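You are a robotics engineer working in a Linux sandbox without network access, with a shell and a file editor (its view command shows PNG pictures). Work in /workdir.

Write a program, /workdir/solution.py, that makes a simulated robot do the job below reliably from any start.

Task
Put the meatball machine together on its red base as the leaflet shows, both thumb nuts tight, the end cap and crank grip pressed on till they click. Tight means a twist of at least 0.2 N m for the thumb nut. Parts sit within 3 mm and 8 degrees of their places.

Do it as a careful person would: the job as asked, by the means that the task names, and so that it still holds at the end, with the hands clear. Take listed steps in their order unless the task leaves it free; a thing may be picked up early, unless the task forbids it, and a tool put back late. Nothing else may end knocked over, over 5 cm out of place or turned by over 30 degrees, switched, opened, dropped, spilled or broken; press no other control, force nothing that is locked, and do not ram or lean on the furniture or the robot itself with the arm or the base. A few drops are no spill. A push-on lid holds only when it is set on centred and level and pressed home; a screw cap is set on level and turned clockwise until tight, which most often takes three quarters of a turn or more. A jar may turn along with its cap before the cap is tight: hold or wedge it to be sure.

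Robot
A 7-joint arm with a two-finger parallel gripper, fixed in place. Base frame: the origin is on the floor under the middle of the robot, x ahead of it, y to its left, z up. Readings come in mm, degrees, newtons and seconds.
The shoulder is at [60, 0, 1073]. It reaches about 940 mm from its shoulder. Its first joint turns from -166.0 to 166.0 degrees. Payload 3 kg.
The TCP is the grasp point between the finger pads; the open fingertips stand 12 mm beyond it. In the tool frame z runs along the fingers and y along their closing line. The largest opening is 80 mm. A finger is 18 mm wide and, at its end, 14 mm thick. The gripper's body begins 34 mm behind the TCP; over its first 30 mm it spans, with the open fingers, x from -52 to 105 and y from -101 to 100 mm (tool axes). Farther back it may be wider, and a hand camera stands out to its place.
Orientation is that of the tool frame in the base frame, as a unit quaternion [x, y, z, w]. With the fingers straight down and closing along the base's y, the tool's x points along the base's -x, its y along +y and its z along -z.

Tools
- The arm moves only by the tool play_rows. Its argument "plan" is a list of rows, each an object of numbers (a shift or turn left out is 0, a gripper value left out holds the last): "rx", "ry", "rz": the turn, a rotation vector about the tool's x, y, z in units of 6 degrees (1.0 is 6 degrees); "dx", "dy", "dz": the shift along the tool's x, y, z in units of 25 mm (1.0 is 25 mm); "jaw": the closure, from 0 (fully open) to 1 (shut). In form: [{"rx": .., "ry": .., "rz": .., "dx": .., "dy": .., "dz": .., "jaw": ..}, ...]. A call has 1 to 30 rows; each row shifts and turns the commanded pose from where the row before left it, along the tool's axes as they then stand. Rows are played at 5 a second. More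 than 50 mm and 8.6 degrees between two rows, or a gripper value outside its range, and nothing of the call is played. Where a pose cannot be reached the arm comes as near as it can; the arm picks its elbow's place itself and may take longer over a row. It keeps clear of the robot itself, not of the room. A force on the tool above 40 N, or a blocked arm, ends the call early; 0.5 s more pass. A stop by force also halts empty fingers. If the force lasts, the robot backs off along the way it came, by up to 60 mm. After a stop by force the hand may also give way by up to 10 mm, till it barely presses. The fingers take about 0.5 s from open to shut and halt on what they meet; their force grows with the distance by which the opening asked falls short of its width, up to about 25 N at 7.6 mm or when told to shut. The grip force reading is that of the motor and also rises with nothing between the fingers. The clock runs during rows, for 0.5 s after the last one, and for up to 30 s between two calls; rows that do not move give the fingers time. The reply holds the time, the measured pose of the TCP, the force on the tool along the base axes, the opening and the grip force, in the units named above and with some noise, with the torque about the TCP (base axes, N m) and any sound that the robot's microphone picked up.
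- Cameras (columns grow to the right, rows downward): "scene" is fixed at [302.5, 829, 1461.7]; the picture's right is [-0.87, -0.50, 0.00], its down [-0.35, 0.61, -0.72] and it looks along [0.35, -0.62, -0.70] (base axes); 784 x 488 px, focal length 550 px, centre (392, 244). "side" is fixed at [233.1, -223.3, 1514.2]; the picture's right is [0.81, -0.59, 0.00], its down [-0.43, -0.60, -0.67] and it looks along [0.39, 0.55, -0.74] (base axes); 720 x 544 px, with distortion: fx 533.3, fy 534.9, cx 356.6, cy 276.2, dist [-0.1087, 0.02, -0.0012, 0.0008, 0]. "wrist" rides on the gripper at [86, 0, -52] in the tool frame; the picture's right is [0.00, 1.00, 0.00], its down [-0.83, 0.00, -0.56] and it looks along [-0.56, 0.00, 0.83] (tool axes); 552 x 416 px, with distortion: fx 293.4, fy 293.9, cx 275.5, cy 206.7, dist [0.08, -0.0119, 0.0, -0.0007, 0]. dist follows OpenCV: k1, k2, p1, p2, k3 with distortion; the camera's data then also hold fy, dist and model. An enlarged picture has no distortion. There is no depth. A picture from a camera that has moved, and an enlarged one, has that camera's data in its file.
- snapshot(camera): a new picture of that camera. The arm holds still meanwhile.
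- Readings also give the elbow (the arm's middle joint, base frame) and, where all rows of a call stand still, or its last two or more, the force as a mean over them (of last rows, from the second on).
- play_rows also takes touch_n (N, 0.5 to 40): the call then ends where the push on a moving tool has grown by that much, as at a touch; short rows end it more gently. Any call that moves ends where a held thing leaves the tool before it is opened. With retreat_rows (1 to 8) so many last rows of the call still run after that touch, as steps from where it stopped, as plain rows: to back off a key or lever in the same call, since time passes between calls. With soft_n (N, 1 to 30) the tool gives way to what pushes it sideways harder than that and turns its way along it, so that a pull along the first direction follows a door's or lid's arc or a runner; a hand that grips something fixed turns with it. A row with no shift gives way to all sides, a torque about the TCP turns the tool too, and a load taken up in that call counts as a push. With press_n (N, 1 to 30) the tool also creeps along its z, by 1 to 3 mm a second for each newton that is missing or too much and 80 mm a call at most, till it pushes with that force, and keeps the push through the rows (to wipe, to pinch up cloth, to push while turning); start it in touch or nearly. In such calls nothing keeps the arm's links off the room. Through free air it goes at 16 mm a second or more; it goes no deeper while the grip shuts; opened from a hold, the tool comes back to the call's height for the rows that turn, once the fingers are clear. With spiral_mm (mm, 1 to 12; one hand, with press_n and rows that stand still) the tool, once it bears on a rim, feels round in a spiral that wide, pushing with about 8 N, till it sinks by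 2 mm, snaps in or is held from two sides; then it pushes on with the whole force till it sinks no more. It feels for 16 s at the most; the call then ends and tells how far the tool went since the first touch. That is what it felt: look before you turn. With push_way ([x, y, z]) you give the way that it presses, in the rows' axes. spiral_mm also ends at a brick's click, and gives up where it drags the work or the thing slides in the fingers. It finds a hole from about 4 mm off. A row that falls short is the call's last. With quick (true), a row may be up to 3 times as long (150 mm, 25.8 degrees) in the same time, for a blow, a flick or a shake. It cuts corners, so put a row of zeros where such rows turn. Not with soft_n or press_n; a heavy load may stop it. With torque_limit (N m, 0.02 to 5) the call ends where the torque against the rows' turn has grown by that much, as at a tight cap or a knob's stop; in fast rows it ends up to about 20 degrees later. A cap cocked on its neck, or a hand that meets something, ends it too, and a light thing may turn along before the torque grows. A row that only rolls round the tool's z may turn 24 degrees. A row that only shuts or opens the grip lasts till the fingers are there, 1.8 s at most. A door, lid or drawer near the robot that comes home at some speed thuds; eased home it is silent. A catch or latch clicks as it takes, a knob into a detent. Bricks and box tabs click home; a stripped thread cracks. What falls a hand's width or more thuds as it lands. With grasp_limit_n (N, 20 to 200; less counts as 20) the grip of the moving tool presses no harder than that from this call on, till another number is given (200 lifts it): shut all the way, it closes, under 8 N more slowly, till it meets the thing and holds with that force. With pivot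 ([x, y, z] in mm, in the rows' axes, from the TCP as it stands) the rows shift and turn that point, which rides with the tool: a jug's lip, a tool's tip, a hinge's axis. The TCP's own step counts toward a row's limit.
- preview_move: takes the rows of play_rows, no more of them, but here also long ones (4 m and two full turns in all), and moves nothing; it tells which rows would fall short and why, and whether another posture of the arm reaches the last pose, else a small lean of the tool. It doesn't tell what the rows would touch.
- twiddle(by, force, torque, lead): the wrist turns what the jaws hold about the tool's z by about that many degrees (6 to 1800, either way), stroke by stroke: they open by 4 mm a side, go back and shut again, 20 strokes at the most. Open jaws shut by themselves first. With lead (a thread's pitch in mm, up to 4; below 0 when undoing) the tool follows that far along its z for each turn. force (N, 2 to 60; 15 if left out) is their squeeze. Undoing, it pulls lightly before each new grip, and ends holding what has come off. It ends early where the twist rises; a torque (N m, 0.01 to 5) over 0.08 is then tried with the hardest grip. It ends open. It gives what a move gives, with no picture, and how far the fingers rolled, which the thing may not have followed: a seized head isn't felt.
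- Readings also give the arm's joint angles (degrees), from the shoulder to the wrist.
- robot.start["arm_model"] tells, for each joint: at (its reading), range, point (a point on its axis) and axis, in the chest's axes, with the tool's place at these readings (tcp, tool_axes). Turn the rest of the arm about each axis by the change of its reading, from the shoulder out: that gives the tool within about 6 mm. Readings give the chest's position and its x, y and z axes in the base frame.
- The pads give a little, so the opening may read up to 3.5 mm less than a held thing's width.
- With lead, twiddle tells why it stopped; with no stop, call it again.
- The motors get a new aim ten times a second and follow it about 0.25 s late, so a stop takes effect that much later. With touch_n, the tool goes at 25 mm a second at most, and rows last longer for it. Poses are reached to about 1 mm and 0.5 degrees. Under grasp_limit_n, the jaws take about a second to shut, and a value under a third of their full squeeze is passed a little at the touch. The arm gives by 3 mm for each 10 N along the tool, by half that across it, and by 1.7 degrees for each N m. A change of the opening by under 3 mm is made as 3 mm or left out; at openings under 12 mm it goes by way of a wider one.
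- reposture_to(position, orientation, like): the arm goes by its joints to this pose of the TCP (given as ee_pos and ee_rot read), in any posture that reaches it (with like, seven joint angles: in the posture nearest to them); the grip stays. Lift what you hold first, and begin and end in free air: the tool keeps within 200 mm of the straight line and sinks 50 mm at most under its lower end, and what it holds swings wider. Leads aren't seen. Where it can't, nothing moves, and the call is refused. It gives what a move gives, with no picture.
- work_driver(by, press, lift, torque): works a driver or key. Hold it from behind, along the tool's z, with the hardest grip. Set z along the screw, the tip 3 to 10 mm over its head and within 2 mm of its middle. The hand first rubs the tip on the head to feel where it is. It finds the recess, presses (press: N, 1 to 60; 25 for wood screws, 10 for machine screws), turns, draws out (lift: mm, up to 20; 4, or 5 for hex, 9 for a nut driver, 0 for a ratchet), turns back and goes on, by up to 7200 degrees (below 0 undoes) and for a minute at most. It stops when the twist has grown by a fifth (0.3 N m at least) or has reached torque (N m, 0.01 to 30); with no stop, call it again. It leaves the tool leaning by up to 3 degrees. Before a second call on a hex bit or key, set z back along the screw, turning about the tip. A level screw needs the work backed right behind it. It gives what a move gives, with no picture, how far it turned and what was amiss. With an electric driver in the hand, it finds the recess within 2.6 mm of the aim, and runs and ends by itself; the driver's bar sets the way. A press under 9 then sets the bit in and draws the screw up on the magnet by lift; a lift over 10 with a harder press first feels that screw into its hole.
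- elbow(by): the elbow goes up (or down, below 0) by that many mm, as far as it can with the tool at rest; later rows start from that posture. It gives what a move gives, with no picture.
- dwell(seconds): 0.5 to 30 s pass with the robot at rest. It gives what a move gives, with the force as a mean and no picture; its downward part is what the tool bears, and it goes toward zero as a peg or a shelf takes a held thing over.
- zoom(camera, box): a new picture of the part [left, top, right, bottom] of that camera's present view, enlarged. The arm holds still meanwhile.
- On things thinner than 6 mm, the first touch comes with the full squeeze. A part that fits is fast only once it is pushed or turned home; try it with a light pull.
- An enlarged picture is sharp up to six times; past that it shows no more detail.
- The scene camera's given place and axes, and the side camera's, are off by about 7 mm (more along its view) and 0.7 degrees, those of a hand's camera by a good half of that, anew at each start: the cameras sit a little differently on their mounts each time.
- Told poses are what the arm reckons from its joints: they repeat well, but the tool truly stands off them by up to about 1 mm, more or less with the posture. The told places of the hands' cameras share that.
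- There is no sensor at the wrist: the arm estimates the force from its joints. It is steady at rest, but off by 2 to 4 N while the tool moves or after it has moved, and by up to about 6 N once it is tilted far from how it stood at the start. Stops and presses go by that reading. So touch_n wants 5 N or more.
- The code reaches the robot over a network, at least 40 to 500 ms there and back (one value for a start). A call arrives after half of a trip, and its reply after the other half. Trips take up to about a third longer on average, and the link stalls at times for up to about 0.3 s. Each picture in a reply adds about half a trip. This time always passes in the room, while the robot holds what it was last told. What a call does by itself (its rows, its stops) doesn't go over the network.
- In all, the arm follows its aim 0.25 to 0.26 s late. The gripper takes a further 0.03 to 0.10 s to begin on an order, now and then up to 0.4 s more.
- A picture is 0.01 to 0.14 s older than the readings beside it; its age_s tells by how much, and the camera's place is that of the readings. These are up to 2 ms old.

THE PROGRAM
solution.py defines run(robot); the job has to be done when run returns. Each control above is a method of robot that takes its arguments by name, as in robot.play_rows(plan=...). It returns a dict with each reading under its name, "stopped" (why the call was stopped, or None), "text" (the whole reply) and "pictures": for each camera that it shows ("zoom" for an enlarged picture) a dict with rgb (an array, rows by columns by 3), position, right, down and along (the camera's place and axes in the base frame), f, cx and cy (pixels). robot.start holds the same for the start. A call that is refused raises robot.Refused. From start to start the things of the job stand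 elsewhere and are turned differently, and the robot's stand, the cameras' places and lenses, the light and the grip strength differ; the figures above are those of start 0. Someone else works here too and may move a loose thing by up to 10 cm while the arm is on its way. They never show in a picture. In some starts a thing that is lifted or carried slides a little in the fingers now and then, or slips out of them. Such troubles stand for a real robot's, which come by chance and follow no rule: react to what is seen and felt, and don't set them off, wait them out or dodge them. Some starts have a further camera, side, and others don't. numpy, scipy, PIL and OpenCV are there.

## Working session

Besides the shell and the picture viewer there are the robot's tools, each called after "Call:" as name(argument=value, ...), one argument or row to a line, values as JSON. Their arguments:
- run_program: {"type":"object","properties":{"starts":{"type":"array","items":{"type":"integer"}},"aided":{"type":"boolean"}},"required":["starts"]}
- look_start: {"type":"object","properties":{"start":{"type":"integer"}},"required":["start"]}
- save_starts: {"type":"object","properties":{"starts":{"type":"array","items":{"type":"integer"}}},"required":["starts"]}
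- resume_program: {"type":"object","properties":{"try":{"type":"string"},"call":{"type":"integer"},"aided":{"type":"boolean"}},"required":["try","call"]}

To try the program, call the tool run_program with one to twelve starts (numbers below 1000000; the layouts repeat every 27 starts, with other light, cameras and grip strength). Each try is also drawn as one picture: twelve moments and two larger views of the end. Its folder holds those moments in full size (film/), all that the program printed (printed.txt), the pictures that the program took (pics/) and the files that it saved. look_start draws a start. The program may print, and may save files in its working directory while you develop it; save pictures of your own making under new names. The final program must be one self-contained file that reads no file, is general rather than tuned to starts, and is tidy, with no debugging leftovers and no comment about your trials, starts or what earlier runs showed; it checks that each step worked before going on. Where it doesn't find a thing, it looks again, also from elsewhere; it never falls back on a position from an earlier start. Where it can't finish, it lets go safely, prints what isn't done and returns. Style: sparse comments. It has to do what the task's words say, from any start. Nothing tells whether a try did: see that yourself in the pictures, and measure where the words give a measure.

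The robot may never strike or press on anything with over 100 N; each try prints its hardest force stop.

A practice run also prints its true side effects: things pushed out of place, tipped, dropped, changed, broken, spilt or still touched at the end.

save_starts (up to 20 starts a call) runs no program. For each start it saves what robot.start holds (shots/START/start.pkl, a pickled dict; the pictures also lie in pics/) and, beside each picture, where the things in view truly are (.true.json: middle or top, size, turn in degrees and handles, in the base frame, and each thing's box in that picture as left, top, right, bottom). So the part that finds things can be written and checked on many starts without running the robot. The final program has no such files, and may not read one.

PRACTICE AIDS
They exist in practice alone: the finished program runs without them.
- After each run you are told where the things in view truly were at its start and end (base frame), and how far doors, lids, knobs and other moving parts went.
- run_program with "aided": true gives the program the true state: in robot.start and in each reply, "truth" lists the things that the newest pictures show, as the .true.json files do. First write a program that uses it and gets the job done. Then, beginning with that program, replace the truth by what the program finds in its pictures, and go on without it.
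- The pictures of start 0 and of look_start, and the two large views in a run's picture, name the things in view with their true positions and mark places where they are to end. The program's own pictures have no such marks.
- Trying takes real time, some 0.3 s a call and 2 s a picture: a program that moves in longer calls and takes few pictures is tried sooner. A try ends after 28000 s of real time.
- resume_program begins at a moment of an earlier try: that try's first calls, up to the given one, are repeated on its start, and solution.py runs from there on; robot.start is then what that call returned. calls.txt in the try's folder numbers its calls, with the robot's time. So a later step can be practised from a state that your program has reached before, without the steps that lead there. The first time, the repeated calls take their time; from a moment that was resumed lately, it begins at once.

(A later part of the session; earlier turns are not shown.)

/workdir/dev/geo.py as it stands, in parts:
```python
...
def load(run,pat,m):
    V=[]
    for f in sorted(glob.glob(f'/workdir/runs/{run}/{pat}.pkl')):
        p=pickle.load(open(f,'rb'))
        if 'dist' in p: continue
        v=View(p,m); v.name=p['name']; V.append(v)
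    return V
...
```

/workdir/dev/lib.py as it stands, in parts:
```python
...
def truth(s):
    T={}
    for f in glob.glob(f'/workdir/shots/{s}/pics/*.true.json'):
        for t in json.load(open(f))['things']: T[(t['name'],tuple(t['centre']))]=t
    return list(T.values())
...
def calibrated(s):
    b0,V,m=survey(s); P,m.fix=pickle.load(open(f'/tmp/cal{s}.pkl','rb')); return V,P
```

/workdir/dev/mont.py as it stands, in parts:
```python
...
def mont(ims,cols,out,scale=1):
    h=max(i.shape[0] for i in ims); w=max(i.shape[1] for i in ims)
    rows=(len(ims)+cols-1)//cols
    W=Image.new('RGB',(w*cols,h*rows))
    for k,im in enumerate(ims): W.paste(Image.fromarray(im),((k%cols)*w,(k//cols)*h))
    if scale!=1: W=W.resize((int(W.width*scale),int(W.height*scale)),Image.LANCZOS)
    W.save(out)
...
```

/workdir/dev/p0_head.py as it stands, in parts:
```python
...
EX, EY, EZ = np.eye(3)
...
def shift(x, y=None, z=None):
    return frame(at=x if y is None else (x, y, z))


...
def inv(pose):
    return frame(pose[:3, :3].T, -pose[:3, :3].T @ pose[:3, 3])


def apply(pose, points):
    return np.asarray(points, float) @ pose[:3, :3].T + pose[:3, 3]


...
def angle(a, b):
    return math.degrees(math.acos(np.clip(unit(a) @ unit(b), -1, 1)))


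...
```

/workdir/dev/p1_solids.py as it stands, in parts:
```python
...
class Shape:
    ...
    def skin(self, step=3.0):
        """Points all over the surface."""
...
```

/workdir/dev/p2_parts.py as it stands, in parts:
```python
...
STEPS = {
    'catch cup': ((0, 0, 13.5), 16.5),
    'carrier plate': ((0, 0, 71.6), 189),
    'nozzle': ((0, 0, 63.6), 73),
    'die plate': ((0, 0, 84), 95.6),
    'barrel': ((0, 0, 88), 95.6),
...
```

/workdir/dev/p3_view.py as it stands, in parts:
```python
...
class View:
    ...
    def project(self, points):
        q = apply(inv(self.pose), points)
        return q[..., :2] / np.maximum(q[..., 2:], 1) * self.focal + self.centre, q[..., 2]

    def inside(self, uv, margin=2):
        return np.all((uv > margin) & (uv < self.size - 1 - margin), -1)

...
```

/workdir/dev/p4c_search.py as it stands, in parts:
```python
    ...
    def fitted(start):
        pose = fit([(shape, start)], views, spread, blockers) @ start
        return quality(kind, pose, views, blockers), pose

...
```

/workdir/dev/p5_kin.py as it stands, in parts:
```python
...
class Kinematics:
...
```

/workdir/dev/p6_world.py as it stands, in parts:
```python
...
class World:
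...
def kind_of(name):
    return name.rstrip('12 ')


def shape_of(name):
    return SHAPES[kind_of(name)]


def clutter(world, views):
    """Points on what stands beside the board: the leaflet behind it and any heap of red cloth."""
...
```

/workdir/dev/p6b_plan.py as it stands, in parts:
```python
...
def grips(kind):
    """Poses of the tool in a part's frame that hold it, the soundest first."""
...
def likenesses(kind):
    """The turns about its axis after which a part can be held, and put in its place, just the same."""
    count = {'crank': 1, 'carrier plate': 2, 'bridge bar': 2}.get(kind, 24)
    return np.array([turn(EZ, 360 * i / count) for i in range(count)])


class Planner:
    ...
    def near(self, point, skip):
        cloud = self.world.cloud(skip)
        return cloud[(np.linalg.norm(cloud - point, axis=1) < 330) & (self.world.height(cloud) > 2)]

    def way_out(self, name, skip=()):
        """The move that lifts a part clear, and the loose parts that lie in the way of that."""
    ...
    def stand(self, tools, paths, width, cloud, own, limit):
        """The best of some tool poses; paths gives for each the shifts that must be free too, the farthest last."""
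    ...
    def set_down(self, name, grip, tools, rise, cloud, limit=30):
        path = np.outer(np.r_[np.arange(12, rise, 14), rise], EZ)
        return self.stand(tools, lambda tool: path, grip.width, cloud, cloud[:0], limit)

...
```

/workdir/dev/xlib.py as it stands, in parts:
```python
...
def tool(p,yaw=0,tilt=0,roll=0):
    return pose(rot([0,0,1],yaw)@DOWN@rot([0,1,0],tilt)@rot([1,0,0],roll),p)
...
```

```bash
cd /workdir/dev; cat lib.py d_survey.py t_cal.py t_det.py t_plan.py t_true.py; ls /tmp/*.pkl; ls ../start0/pics ../pics ../shots/0 ../shots/0/pics
```

```text
import pickle,glob,sys,time,json,os
for f in sorted(glob.glob('/workdir/dev/p[0-9]*.py')): exec(compile(open(f).read(),f,'exec'))
sys.path.insert(0,'/workdir/dev'); from mont import mont
np.set_printoptions(precision=2,suppress=True,linewidth=170)
def draw(v,items,step=1.5,col=(0,255,0)):
    S=2; im=cv2.resize(v.rgb,None,fx=S,fy=S,interpolation=cv2.INTER_CUBIC)
    for sh,T in items:
        for u in v.outline(sh,T,step)[1]: cv2.circle(im,tuple(np.round((u*S+.5)*4).astype(int).tolist()),4,col,-1,cv2.LINE_AA,2)
    return cv2.resize(im,None,fx=1/S,fy=1/S,interpolation=cv2.INTER_AREA)
def truth(s):
    T={}
    for f in glob.glob(f'/workdir/shots/{s}/pics/*.true.json'):
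        for t in json.load(open(f))['things']: T[(t['name'],tuple(t['centre']))]=t
    return list(T.values())
def true_base(s):
    c=[t for t in truth(s) if t['name']=='carrier plate'][0]
    return shift(c['centre'][0],c['centre'][1],750)@turn(EZ,c['yaw'])@shift(0,107,0)
def mkview(d,mount):
    T=d['told']
    v=View(dict(rgb=d['rgb'],right=T[:3,0],down=T[:3,1],along=T[:3,2],position=T[:3,3],f=d['focal'][0],fy=d['focal'][1],cx=d['centre'][0],cy=d['centre'][1]),mount)
    v.blockers=[(fingers(round(d['width'])),d['tool'])]; v.tag=d['tag']; v.tool=d['tool']
    return v
def survey(s):
    D=pickle.load(open(glob.glob(f'/workdir/runs/00[67]_start{s}/survey.pkl')[0],'rb'))
    m=Mount(); return D['base'],[mkview(d,m) for d in D['views']],m
def ringfit(shape,sets,slack=.5):
    """per lathe vertex: dr,dz"""
    R=[]
    for V,T in sets:
        for v in V:
            rows=v.evidence([(shape,T)],2.5)
            if len(rows)<5: continue
            st=descend(rows,rows[:,3:6],np.full(3,8.0),np.zeros(3),np.zeros(3),[.7,.5,.5])
            rows[:,7:11]-=(rows[:,3:6]@st)[:,None]
            rows[:,:3]=apply(inv(T),rows[:,:3]); rows[:,3:6]=rows[:,3:6]@T[:3,:3]; R.append(rows)
    R=np.concatenate(R)
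    for so in (*shape.solids,*shape.holes):
        if isinstance(so,Lathe):
            d=R[:,:2]-so.at[:2]; r=np.hypot(*d.T)
            for r0,z0 in so.outline:
                k=(abs(r-r0)<.01)&(abs(R[:,2]-z0)<.01)
                if k.sum()<20: continue
                J=np.c_[np.sum(d[k]/r[k,None]*R[k,3:5],1),R[k,5]]
                st=descend(R[k],J,np.full(2,1.),np.zeros(2),np.zeros(2),np.geomspace(1.2,slack*.7,20))
                print(f'  at {so.at[0]:.0f} r {r0:.1f} z {z0:.1f} -> {r0+st[0]:.2f} {z0+st[1]:.2f} n {k.sum()} agree {agreement(R[k],J@st,slack).max(1).mean():.2f}')
        elif isinstance(so,Block):
            for z0 in (so.lo[2],so.hi[2]):
                k=(abs(R[:,2]-z0)<.01)&np.all((R[:,:2]>so.lo[:2]-.01)&(R[:,:2]<so.hi[:2]+.01),1)&np.any((abs(R[:,:2]-so.lo[:2])<.01)|(abs(R[:,:2]-so.hi[:2])<.01),1)
                if k.sum()<20: continue
                J=np.c_[(abs(R[k,0]-so.lo[0])<.01)*R[k,3],(abs(R[k,0]-so.hi[0])<.01)*R[k,3],(abs(R[k,1]-so.lo[1])<.01)*R[k,4],(abs(R[k,1]-so.hi[1])<.01)*R[k,4],R[k,5]]
                st=descend(R[k],J,np.full(5,1.),np.zeros(5),np.zeros(5),np.geomspace(1.2,slack*.7,20))
                print('  block',so.lo,so.hi,'z',z0,'->',np.r_[so.lo[0],so.hi[0],so.lo[1],so.hi[1],z0]+st,k.sum(),f'{agreement(R[k],J@st,slack).max(1).mean():.2f}')
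def calibrated(s):
    b0,V,m=survey(s); P,m.fix=pickle.load(open(f'/tmp/cal{s}.pkl','rb')); return V,P

import pickle, time
def run(robot):
    job = Job(robot); arm = job.arm
    t0 = time.time()
    base = find_base([View(p, Mount()) for p in robot.start['pictures'].values()])
    job.world = arm.world = World(base)
    log = []
    def keep(tag, v):
        log.append(dict(tag=tag, rgb=v.rgb, told=v.told, focal=v.focal, centre=v.centre, tool=arm.pose, width=arm.width, q=arm.q))
    area = np.array([(x, y, 0) for x in range(-460, 461, 20) for y in range(-280, 241, 20)], float)
    for i, (eye, target) in enumerate([((-250, -270, 430), (-270, -50, 0)), ((-300, 20, 450), (-250, -30, 0)), ((0, 20, 470), (0, -30, 0)),
                                       ((300, 20, 450), (250, -30, 0)), ((250, -270, 430), (270, -50, 0)), ((0, -290, 430), (0, -40, 0))]):
        if job.station(eye, target):
            keep(f's{i}', arm.picture(apply(base, area), 2))
        else:
            print('no station', i)
    box = np.array(list(itertools.product((-100, 100), (-200, 65), (0, 20)))+[(x, 0, 195) for x in (-70, 70)], float)
    for i, eye in enumerate([(-190, -100, 270), (0, -290, 220), (190, -100, 270), (0, -60, 350)]):
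        if job.station(eye, (0, -70, 20)):
            keep(f'c{i}', arm.picture(apply(base, box), 2))
        else:
            print('no station', i)
    pickle.dump(dict(base=base, views=log), open('survey.pkl', 'wb'))
from lib import *
out={}
for s in map(int,sys.argv[1:]):
    t0=time.time()
    b0,V,m=survey(s); tb=true_base(s)
    S=[v for v in V if v.tag[0]=='s']; C=[v for v in V if v.tag[0]=='c']
    b=find_base(S); e0=(inv(tb)@b)[:3,3]
    items=lambda b:[(BASE,b),(SHAPES['carrier plate'],b@shift(0,-107,12)),(SHAPES['bridge bar'],b@shift(0,-173,12))]
    b=fit(items(b),S,(.3,.3,2,6,6,1),play=2,fine=1)@b
    P=calibrate(items(b),V,m)
    d=inv(tb)@P[0]
    print(s,len(V),e0,'base',d[:3,3],np.degrees(rotvec(d)),'car',(inv(P[0])@P[1])[:3,3],'bri',(inv(P[0])@P[2])[:3,3],'fix',m.fix[:3,3],np.degrees(rotvec(m.fix)),'sup %.2f'%support(BASE,P[0],V)[0],'%.1f'%(time.time()-t0))
    pickle.dump((P,m.fix),open(f'/tmp/cal{s}.pkl','wb'))
from lib import *
NAMES=['catch cup','nozzle','die plate','barrel','feed spindle','hopper','bearing bush','thumb nut 1','thumb nut 2','crank','end cap','crank grip']
for s in map(int,sys.argv[1:]):
    t0=time.time()
    V,P=calibrated(s); V=V[:6]; b=P[0]; TT=pickle.load(open(f'/tmp/true{s}.pkl','rb'))
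    w=World(b); w.poses={'carrier plate':P[1],'bridge bar':P[2]}
    seek(w,NAMES,V,cells_over(b,(-450,-270),(450,210))+cells_over(b,(-235,-40),(-230,-35),size=10))
    o=''
    for n in NAMES:
        if n not in w.poses: o+=f' [{n} MISSING]'; continue
        T=w.poses[n]; sh=shape_of(n)
        e,a=min((np.linalg.norm(apply(T,sh.middle)-apply(U,sh.middle)),angle(T[:3,2],U[:3,2])) for k,U in TT if k==kind_of(n))
        o+=' %.2f'%quality(kind_of(n),T,V,w.things([n]))
        if e>1.5 or a>4: o+=f'[{n} {e:.1f} {a:.0f}]'
    print(s,o,'%.0fs'%(time.time()-t0),flush=True)
    pickle.dump(w.poses,open(f'/tmp/found{s}.pkl','wb'))
from lib import *
for s in map(int,sys.argv[1:]):
    V,P=calibrated(s); b=P[0]; w=World(b); w.poses=pickle.load(open(f'/tmp/found{s}.pkl','rb')); w.clutter=clutter(w,V[:6])
    if 'feed spindle' not in w.poses: w.poses['feed spindle']=b@shift(-230,-35,0)
    K=Kinematics(pickle.load(open(f'/workdir/shots/{s}/start.pkl','rb'))); pl=Planner(w,K); o=f'{s}:'
    for n,(at,entry) in STEPS.items():
        t0=time.time(); goal=b@shift(at); top=max(apply(inv(b),w.cloud(w.loose())[:-len(w.clutter)])[:,2].max(),0)+12
        p=pl.plan(n,[goal],top-at[2],square=n=='die plate')
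        if p:
            g=p.grip.pose; o+=f' {n.split()[-1][:4]} {p.cost:.1f}/t{math.degrees(math.atan2(g[0,2],-g[2,2])):.0f}'+('*' if p.lift[2]<1 else '')
            w.poses[n]=p.place.tool@inv(p.pick.tool)@w.poses[n]
        else: o+=f' [{n} NONE {pl.way_out(n)[1]}]'; w.poses[n]=goal
        if time.time()-t0>4: o+='(%.0fs)'%(time.time()-t0)
        w.fitted.append(n)
    print(o,flush=True)
# fits every part near its true place; stores poses, prints colours
from lib import *
for s in map(int,sys.argv[1:]):
    V,P=calibrated(s); V=V[:6]; b=P[0]; TR=truth(s)
    charts=[Chart(v,v.pose[2,3]-750+40) for v in V]
    known=[(BASE,b),(SHAPES['carrier plate'],P[1]),(SHAPES['bridge bar'],P[2])]
    for c in charts:
        for sh,T in known: c.explain(sh,T,True)
        c.explain(BOARD,b,False); c.explain(HOLDERS,b,False)
    out=[]
    for t in TR:
        kind=t['name']
        if kind not in RESTS or kind in('carrier plate','bridge bar'): continue
        sh=SHAPES[kind]; c=apply(b@inv(true_base(s)),t['centre']); R=[]
        for yaw in range(0,360,6 if t['tilt']>3 or kind not in ROUND else 360):
            for roll in ((0,) if kind in ROUND else range(0,90,15) if kind=='die plate' else range(0,360,45) if kind=='feed spindle' else range(0,360,15)):
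                R.append(turn(EZ,yaw)@turn(EY,t['tilt'])@turn(EZ,roll)@shift(-sh.middle))
        R=np.array(R); places=c+np.array(list(itertools.product((-2,0,2),repeat=3)))
        sc=sum(ch.scores(sh,R,places) for ch in charts if ch.holds(c,20))
        best=(0,None)
        for i in np.argsort(-sc.max(1))[:4]:
            T=shift(places[sc[i].argmax()])@R[i]
            T=fit([(sh,T)],V,(5,5,8,2,2,2),known,fine=.5)@T
            best=max(best,(support(sh,T,V,known)[0],T),key=lambda x:x[0])
        out.append((kind,best[1]))
        if best[0]<.45 or abs(angle(best[1][:3,2],EZ)-t['tilt'])>4: print(s,kind,'%.2f'%best[0],t['tilt'],round(angle(best[1][:3,2],EZ)))
    pickle.dump(out,open(f'/tmp/true{s}.pkl','wb'))
/tmp/P.pkl
/tmp/P2.pkl
/tmp/cal0.pkl
/tmp/cal1.pkl
/tmp/cal10.pkl
/tmp/cal11.pkl
/tmp/cal12.pkl
/tmp/cal13.pkl
/tmp/cal2.pkl
/tmp/cal3.pkl
/tmp/cal4.pkl
/tmp/cal5.pkl
/tmp/cal6.pkl
/tmp/cal7.pkl
/tmp/cal8.pkl
/tmp/cal9.pkl
/tmp/fix0.pkl
/tmp/fix9.pkl
/tmp/found0.pkl
/tmp/found1.pkl
/tmp/found10.pkl
/tmp/found11.pkl
/tmp/found12.pkl
/tmp/found13.pkl
/tmp/found2.pkl
/tmp/found3.pkl
/tmp/found4.pkl
/tmp/found5.pkl
/tmp/found6.pkl
/tmp/found7.pkl
/tmp/found8.pkl
/tmp/found9.pkl
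/tmp/true0.pkl
/tmp/true1.pkl
/tmp/true10.pkl
/tmp/true11.pkl
/tmp/true12.pkl
/tmp/true13.pkl
/tmp/true2.pkl
/tmp/true3.pkl
/tmp/true4.pkl
/tmp/true5.pkl
/tmp/true6.pkl
/tmp/true7.pkl
/tmp/true8.pkl
/tmp/true9.pkl
../pics:

../shots/0:
pics
start.pkl

../shots/0/pics:
000_scene.json
000_scene.png
000_scene.true.json
000_side.json
000_side.png
000_side.true.json
000_wrist.json
000_wrist.png
000_wrist.true.json

../start0/pics:
000_scene.json
000_scene.png
000_side.json
000_side.png
000_wrist.json
000_wrist.png
```

View /workdir/start0/pics/000_scene.png

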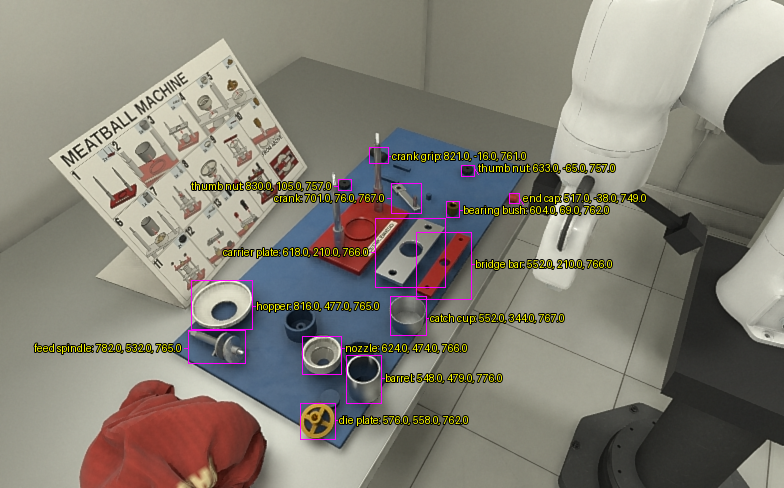

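View /workdir/start0/pics/000_side.png

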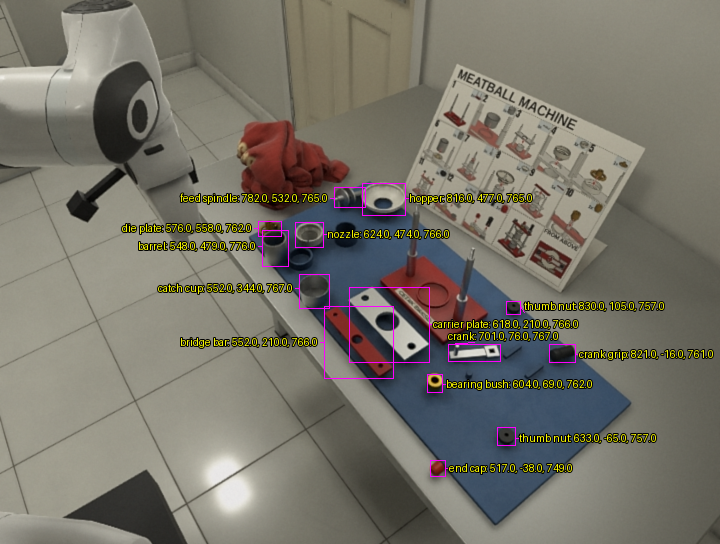

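```bash
cd /workdir; ls runs/001_start0 runs/001_start0/pics runs/003_start9/pics | head -80; ls /tmp/*.png | head -80
```

```text
runs/001_start0:
calls.txt
film
film.png
l1.png
l2.png
l3.png
l4.png
leaf_scene.png
leaf_side.png
pics
printed.txt
solution.py

runs/001_start0/pics:
000_scene.json
000_scene.png
000_side.json
000_side.png
000_wrist.json
000_wrist.png
001_zoom.json
001_zoom.png
002_zoom.json
002_zoom.png
003_zoom.json
003_zoom.png
004_zoom.json
004_zoom.png
005_zoom.json
005_zoom.png
006_zoom.json
006_zoom.png

runs/003_start9/pics:
000_scene.json
000_scene.png
000_side.json
000_side.png
000_wrist.json
000_wrist.png
002_wrist.json
002_wrist.png
003_zoom.json
003_zoom.png
005_wrist.json
005_wrist.png
006_zoom.json
006_zoom.png
009_wrist.json
009_wrist.png
010_zoom.json
010_zoom.png
014_wrist.json
014_wrist.png
015_zoom.json
015_zoom.png
018_wrist.json
018_wrist.png
019_zoom.json
019_zoom.png
020_zoom.json
020_zoom.png
022_wrist.json
022_wrist.png
023_zoom.json
023_zoom.png
026_wrist.json
026_wrist.png
027_zoom.json
027_zoom.png
029_wrist.json
029_wrist.png
030_zoom.json
030_zoom.png
033_wrist.json
033_wrist.png
034_zoom.json
034_zoom.png
/tmp/a.png
/tmp/m0.png
/tmp/m1.png
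```

```bash
cd /workdir/dev; cat > t.py <<'E'
from lib import *
for s in range(14):
    V,P=calibrated(s); b=P[0]; F=pickle.load(open(f'/tmp/found{s}.pkl','rb'))
    K=Kinematics(pickle.load(open(f'/workdir/shots/{s}/start.pkl','rb')))
    sh=apply(inv(b),K.shoulder)
    o=f'{s} shoulder in base {sh.round()} '
    for n in ('feed spindle','crank','crank grip','end cap'):
        if n in F:
            T=inv(b)@F[n]; m=apply(T,shape_of(n).middle)
            o+=f'| {n[-5:]} {m.round()} ax {T[:3,2].round(1)} d{np.linalg.norm((m-sh)[:2]):.0f}'
    print(o)
E
python3 t.py
```

```text
0 shoulder in base [ 210. -666.  323.] | indle [-322.   56.   15.] ax [-0.   1.  -0.2] d897| crank [134. -24.  15.] ax [ 0. -0.  1.] d647|  grip [226.  96.  10.] ax [-0.3 -1.   0.1] d762| d cap [ 248. -207.   -2.] ax [ 0.1 -1.   0.1] d460
1 shoulder in base [ 252. -634.  323.] | indle [-168.  163.    7.] ax [-0.8  0.5 -0.1] d900| crank [ 121. -151.   15.] ax [-0. -0.  1.] d500|  grip [ 286. -227.    1.] ax [-0.7 -0.8  0.1] d408| d cap [ 300. -145.    8.] ax [0. 0. 1.] d491
2 shoulder in base [ 102. -582.  324.] | indle [-285. -121.   18.] ax [-0.9 -0.4  0. ] d602| crank [157. 105.  15.] ax [-0. -0.  1.] d689|  grip [159. -28.  10.] ax [ 0.9 -0.4  0.1] d557| d cap [ 300. -145.    8.] ax [ 0. -0.  1.] d480
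3 shoulder in base [ 202. -632.  321.] | indle [-334.   34.   14.] ax [-0.1  1.  -0.2] d855| crank [ 29. 116.  15.] ax [-0. -0.  1.] d767|  grip [214.  87.   9.] ax [ 0.1 -1.   0.1] d718| d cap [ 300. -145.    6.] ax [-0.  0.  1.] d496
4 shoulder in base [ 259. -665.  322.] | indle [-319. -161.   21.] ax [ 0.1 -0.9 -0.3] d767| crank [194.  30.  22.] ax [-0.1 -0.1  1. ] d698|  grip [ 209. -105.   10.] ax [-0.5 -0.8  0. ] d562| d cap [293. -66.   7.] ax [-0. -0.  1.] d600
5 shoulder in base [ 261. -516.  322.] | indle [-160.  -12.   14.] ax [-0.7  0.7 -0.2] d656| crank [ 151. -184.   14.] ax [-0.  0.  1.] d349|  grip [244. -11.  10.] ax [0.5 0.9 0. ] d505| d cap [ 300. -145.    7.] ax [-0.  0.  1.] d373
6 shoulder in base [ 102. -582.  322.] | indle [-364.  104.   11.] ax [-0.9  0.3 -0.3] d829| crank [155.  91.  14.] ax [0. 0. 1.] d675|  grip [219. -55.  10.] ax [-0.8  0.7  0. ] d540| d cap [297. -51.   7.] ax [0. 0. 1.] d566
7 shoulder in base [ 253. -633.  321.] | indle [-249.   29.   14.] ax [ 0.4  0.9 -0.2] d831| crank [ 2. 98. 15.] ax [-0. -0.  1.] d773|  grip [ 107. -146.   10.] ax [0.9 0.5 0. ] d508| d cap [ 302. -182.    7.] ax [-0. -0.  1.] d454
8 shoulder in base [ 103. -583.  323.] | indle [-294.  -37.   17.] ax [-0.7  0.7  0. ] d676| crank [201.  39.  20.] ax [-0.2  0.   1. ] d630|  grip [116. 170.   1.] ax [-1.   0.2  0.1] d754| d cap [ 301. -145.    7.] ax [-0. -0.  1.] d481
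9 shoulder in base [ 209. -516.  322.] | crank [231. -11.  14.] ax [-0. -0.  1.] d506|  grip [160.  -6.  10.] ax [-0.2 -1.   0. ] d512| d cap [ 296. -160.    7.] ax [-0. -0.  1.] d366
10 shoulder in base [ 152. -634.  321.] | indle [-295.   17.   15.] ax [-0.3  0.9 -0.2] d790| crank [ 146. -127.   15.] ax [-0.  0.  1.] d507|  grip [ 232. -152.   10.] ax [ 0.8 -0.6  0.1] d489| d cap [ 300. -145.    7.] ax [-0. -0.  1.] d511
11 shoulder in base [ 102. -683.  322.] | indle [-383.  -61.   16.] ax [-0.6  0.8 -0. ] d789| crank [  3. 107.  14.] ax [ 0. -0.  1.] d796|  grip [251.  93.  10.] ax [-0.4 -0.9  0.1] d791| d cap [ 300. -145.    8.] ax [-0.  0.  1.] d573
12 shoulder in base [  59. -615.  322.] | indle [-123.  -14.   15.] ax [ 0.4 -0.9 -0.2] d628| crank [157.   3.  15.] ax [-0.  0.  1.] d626|  grip [290. -81.   9.] ax [ 0. -1.  0.] d582| d cap [ 300. -145.    7.] ax [-0. -0.  1.] d528
13 shoulder in base [ 152. -583.  322.] | indle [ -89. -164.   22.] ax [0.5 0.8 0.1] d484| crank [255. -11.  14.] ax [0.1 0.  1. ] d582|  grip [109. 138.   5.] ax [ 0.2 -0.9  0.4] d723| d cap [ 290. -127.    7.] ax [0. 0. 1.] d477
```

```bash
cd /workdir/runs/001_start0; python3 -c "
from PIL import Image
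for n in ['l1','l2','l3','l4']: print(Image.open(n+'.png').size)
ims=[Image.open(n+'.png') for n in ['l1','l2','l3','l4']]
w,h=ims[0].size
m=Image.new('RGB',(2*w,2*h))
for i,im in enumerate(ims): m.paste(im,((i%2)*w,(i//2)*h))
m.save('/tmp/a.png')
"
```

```text
(720, 546)
(720, 546)
(720, 546)
(720, 546)
```

View /tmp/a.png

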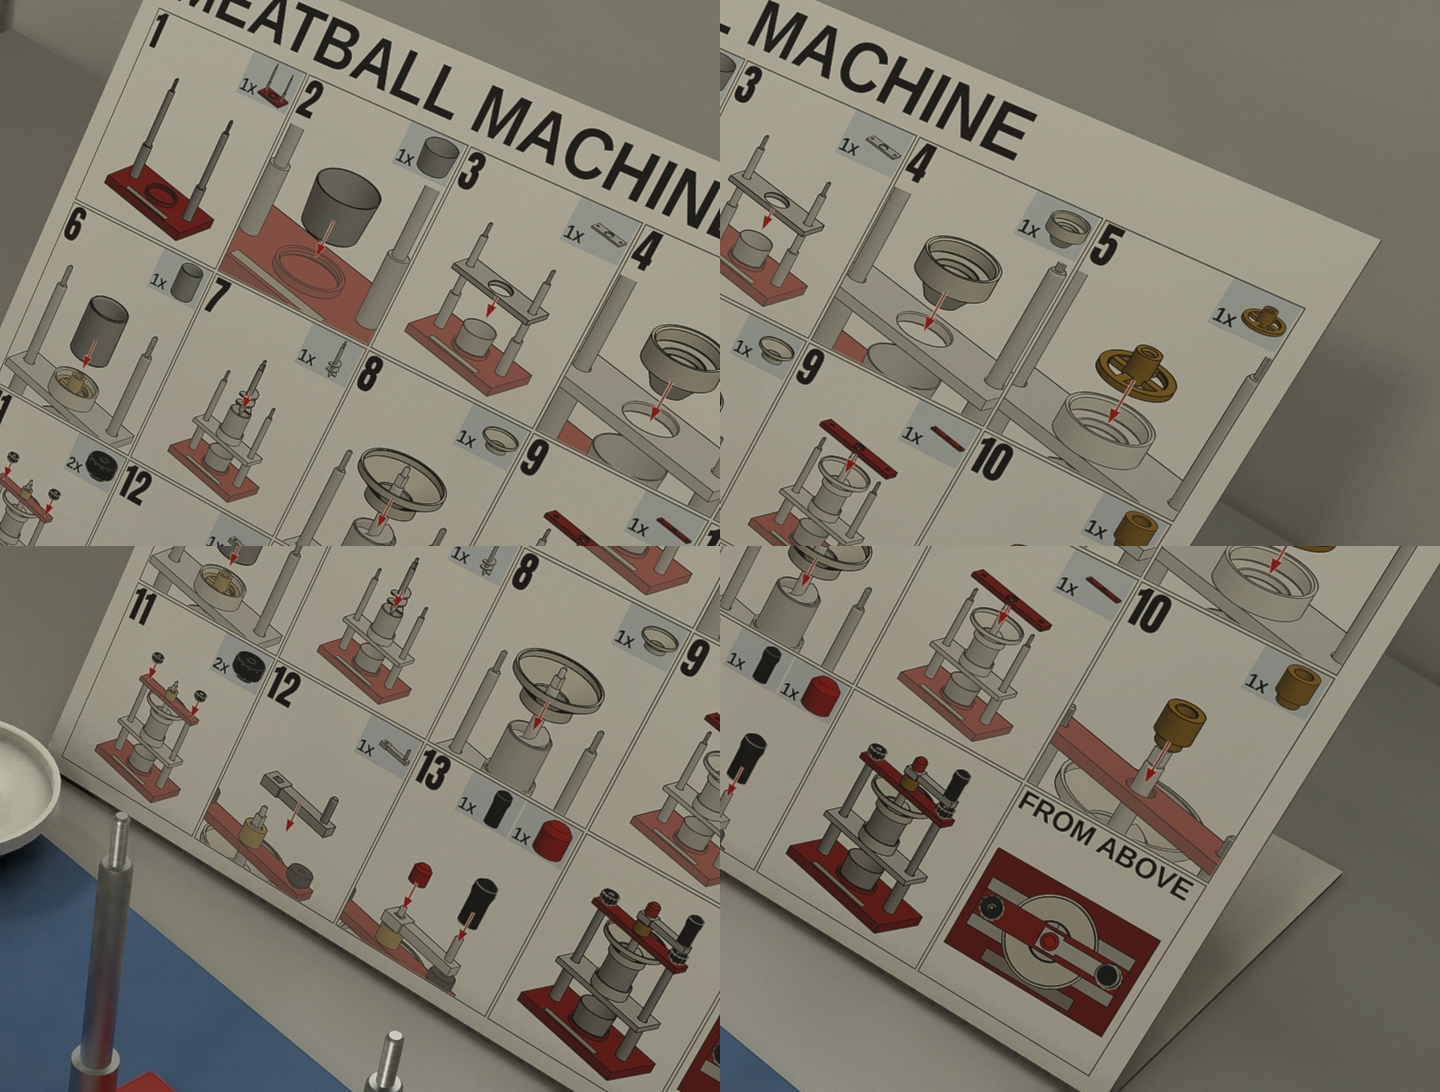

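```bash
cd /workdir/dev; cat > t.py <<'E'
from lib import *
for s,n in ((0,'die plate'),(4,'catch cup'),(8,'crank grip'),(9,'crank grip'),(0,'feed spindle'),(1,'feed spindle'),(6,'feed spindle'),(11,'feed spindle'),(12,'feed spindle'),(2,'crank'),(12,'crank')):
    V,P=calibrated(s); b=P[0]; w=World(b); w.poses=pickle.load(open(f'/tmp/found{s}.pkl','rb')); w.clutter=clutter(w,V[:6])
    K=Kinematics(pickle.load(open(f'/workdir/shots/{s}/start.pkl','rb'))); pl=Planner(w,K)
    for m,(at,e) in STEPS.items():
        if m==n: break
        w.poses[m]=b@shift(at); w.fitted.append(m)
    T=inv(b)@w.poses[n]; print(s,n,T[:3,3],T[:3,2],'d %.0f'%np.linalg.norm((w.poses[n][:3,3]-K.shoulder)[:2]))
    pose=w.poses[n]; lift,_=pl.way_out(n); here=pl.near(pose[:3,3],(n,)); own=apply(pose,shape_of(n).skin()); goal=b@shift(at); there=pl.near(goal[:3,3],(n,))
    paths=lambda tool: np.r_[np.outer((10, 25, 50), lift), np.outer((12, 25, 45, APPROACH), -tool[:3, 2])]
    A={};B={}
    for g in grips(kind_of(n)):
        t=round(math.degrees(math.atan2(g.pose[0,2],-g.pose[2,2])))
        p=pl.stand(pose@likenesses(n)@g.pose,paths,g.width,here,own,30)
        if p: A[t]=min(A.get(t,99),round(p.cost,1))
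        p=pl.set_down(n,g,goal@likenesses(n)@g.pose,max(201,e+12)-at[2],there)
        if p: B[t]=min(B.get(t,99),round(p.cost,1))
    print('  pick',{k:float(v) for k,v in sorted(A.items())}); print('  put',{k:float(v) for k,v in sorted(B.items())})
E
time python3 t.py
```

```text
0 die plate [-345.84 -148.78    1.87] [-0.23  0.    0.97] d 759
  pick {-60: 1.5, -50: 1.1, -40: 0.5, -30: 0.3, -20: 0.0, -10: 0.0, 10: 0.0, 20: 0.0, 30: 0.1, 40: 0.5}
  put {-80: 5.4, -70: 5.1, -60: 3.7, -50: 3.3, -40: 3.0, -10: 1.5, 0: 1.2, 10: 1.4, 40: 3.0, 50: 3.8, 60: 6.2}
4 catch cup [-73.9  104.33  -1.06] [ 0.   -0.02  1.  ] d 838
  pick {}
  put {-70: 4.1, -60: 2.6, -50: 2.4, -40: 2.3, 0: 0.0, 40: 3.5}
8 crank grip [136.66 165.32  -0.66] [-0.97  0.23  0.06] d 750
  pick {}
  put {-80: 1.9, -70: 1.5, -60: 1.0, -50: 0.7, -40: 0.5, -30: 0.3, -20: 0.1, -10: 0.0, 0: 0.0, 10: 0.0, 20: 0.1, 30: 0.3, 40: 0.5, 50: 0.7, 60: 1.0, 70: 1.5, 80: 1.9}
9 crank grip [164.13  14.2    9.5 ] [-0.18 -0.98  0.03] d 532
  pick {-140: 2.1, -130: 1.9}
  put {-80: 1.8, -70: 1.4, -60: 1.0, -50: 0.7, -40: 0.6, -30: 0.3, -20: 0.1, -10: 0.0, 0: 0.0, 10: 0.0, 20: 0.2, 30: 0.4, 40: 0.4, 50: 0.7, 60: 1.0, 70: 1.4, 80: 1.9}
0 feed spindle [-322.37   -2.33   27.58] [-0.    0.98 -0.21] d 851
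  pick {}
  put {-80: 2.7, -70: 2.1, -60: 1.3, -50: 0.8, -40: 0.5, -30: 0.3, -20: 0.1, -10: 0.0, 0: 0.0, 10: 0.2, 20: 0.1, 30: 0.4, 40: 0.5, 50: 0.8, 60: 1.2, 70: 3.3, 80: 5.5}
1 feed spindle [-116.98  130.68   10.57] [-0.84  0.53 -0.06] d 848
  pick {}
  put {-80: 2.7, -70: 2.0, -60: 1.3, -50: 0.9, -40: 0.6, -30: 0.4, -20: 0.2, -10: 0.0, 0: 0.0, 10: 0.0, 20: 0.2, 30: 0.4, 40: 0.6, 50: 0.9, 60: 1.2, 70: 3.4, 80: 4.8}
6 feed spindle [-310.49   85.29   30.41] [-0.89  0.31 -0.32] d 784
  pick {-120: 3.5, -110: 3.4, 110: 0.7, 120: 1.1, 130: 1.5}
  put {-80: 2.9, -70: 2.0, -60: 1.1, -50: 0.7, -40: 0.4, -30: 0.4, -20: 0.2, -10: 0.0, 0: 0.2, 10: 0.0, 20: 0.2, 30: 0.4, 40: 0.4, 50: 0.7, 60: 1.1, 70: 2.0, 80: 3.8}
11 feed spindle [-345.48 -107.16   17.91] [-0.63  0.78 -0.04] d 729
  pick {-120: 1.4, -110: 1.0, -100: 0.9, 100: 0.2, 110: 0.3, 120: 0.6}
  put {-80: 2.9, -70: 2.2, -60: 1.4, -50: 0.8, -40: 0.5, -30: 0.3, -20: 0.1, -10: 0.0, 0: 0.1, 10: 0.0, 20: 0.2, 30: 0.3, 40: 0.6, 50: 0.8, 60: 1.2, 70: 2.7, 80: 3.5}
12 feed spindle [-147.07   39.79   26.64] [ 0.4  -0.89 -0.2 ] d 686
  pick {}
  put {-80: 3.0, -70: 2.3, -60: 1.2, -50: 0.8, -40: 0.4, -30: 0.3, -20: 0.1, -10: 0.0, 0: 0.0, 10: 0.0, 20: 0.1, 30: 0.3, 40: 0.4, 50: 0.8, 60: 1.2, 70: 2.6, 80: 3.3}
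2 crank [127.86 114.9   -2.41] [-0.01 -0.04  1.  ] d 699
  pick {}
  put {-80: 2.1, -70: 1.7, -60: 1.3, -50: 0.9, -40: 0.6, -30: 0.3, -20: 0.2, -10: 0.0, 0: 0.0, 10: 0.6, 20: 1.9, 30: 2.7, 40: 3.3, 50: 3.7, 60: 4.1, 70: 4.7}
12 crank [157.33 -28.2   -2.54] [-0.02  0.    1.  ] d 594
  pick {}
  put {-80: 2.1, -70: 1.6, -60: 1.2, -50: 0.9, -40: 0.6, -30: 0.3, -20: 0.2, -10: 0.0, 0: 0.0, 10: 0.2, 20: 1.1, 30: 2.4, 40: 3.0, 50: 3.5, 60: 4.0, 70: 4.6}
real	2m34.569s
user	2m32.231s
sys	0m0.379s
```

```bash
cd /workdir/dev; cat mont.py; cat > t.py <<'E'
from lib import *
ims=[]
for s,n in ((4,'catch cup'),(8,'crank grip'),(9,'crank grip'),(0,'feed spindle'),(1,'feed spindle'),(12,'feed spindle'),(2,'crank'),(12,'crank'),(0,'die plate')):
    V,P=calibrated(s); b=P[0]; F=pickle.load(open(f'/tmp/found{s}.pkl','rb'))
    m=apply(F[n],shape_of(n).middle)
    v=min((v for v in V[:6] if v.inside(v.project(m)[0],30)),key=lambda v:angle(v.pose[:3,3]-m,EZ))
    g=np.dstack(np.meshgrid(np.arange(-130,130,.55),np.arange(110,-110,-.55),[0]))
    g=m+g@b[:3,:3].T
    im=cv2.remap(v.rgb,v.project(g)[0].astype(np.float32),None,cv2.INTER_CUBIC)
    cv2.putText(im,f'{s} {n}',(5,20),0,.6,(255,255,0),2); ims.append(im)
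cv2.imwrite('/tmp/a.png',np.vstack([np.hstack(ims[i:i+3]) for i in (0,3,6)])[...,::-1])
E
python3 t.py
```

```text
import sys,pickle,numpy as np
from PIL import Image
def load(f):
    if f.endswith('.pkl'): return pickle.load(open(f,'rb'))['rgb']
    return np.array(Image.open(f).convert('RGB'))
def mont(ims,cols,out,scale=1):
    h=max(i.shape[0] for i in ims); w=max(i.shape[1] for i in ims)
    rows=(len(ims)+cols-1)//cols
    W=Image.new('RGB',(w*cols,h*rows))
    for k,im in enumerate(ims): W.paste(Image.fromarray(im),((k%cols)*w,(k//cols)*h))
    if scale!=1: W=W.resize((int(W.width*scale),int(W.height*scale)),Image.LANCZOS)
    W.save(out)
if __name__=='__main__':
    mont([load(f) for f in sys.argv[3:]],int(sys.argv[2]),sys.argv[1])
```

View /tmp/a.png

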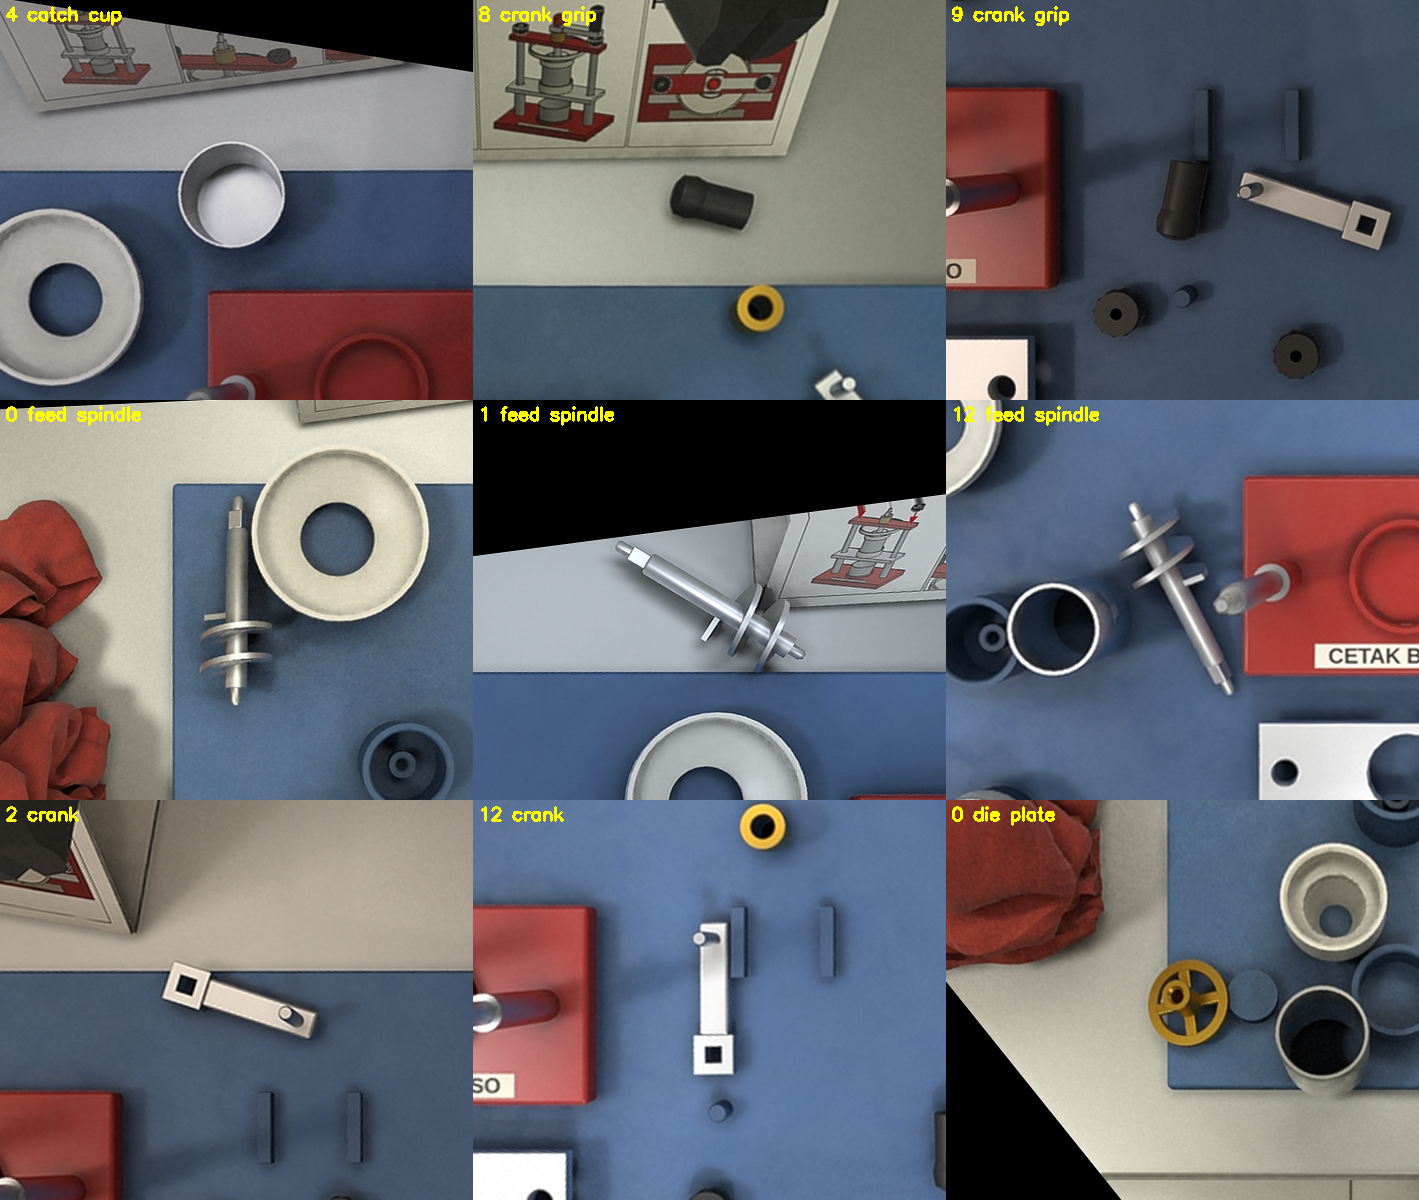

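```bash
cd /workdir/dev; cat > t.py <<'E'
from lib import *
ims=[]
for s in range(14):
    st=pickle.load(open(f'/workdir/shots/{s}/start.pkl','rb'))
    im=st['pictures']['scene']['rgb'][...,:3].copy(); im=cv2.resize(im,(470,293),interpolation=cv2.INTER_AREA)
    cv2.putText(im,f'{s}',(5,20),0,.6,(255,255,0),2); ims.append(im)
mont(ims[:12],3,'/tmp/a.png')
print({t['name'] for s in range(14) for t in truth(s)})
E
python3 t.py
```

```text
{'barrel', 'bridge bar', 'crank grip', 'feed spindle', 'thumb nut', 'end cap', 'nozzle', 'red t-shirt', 'catch cup', 'die plate', 'blue work board', 'carrier plate', 'hopper', 'machine base', 'crank', 'bearing bush'}
```

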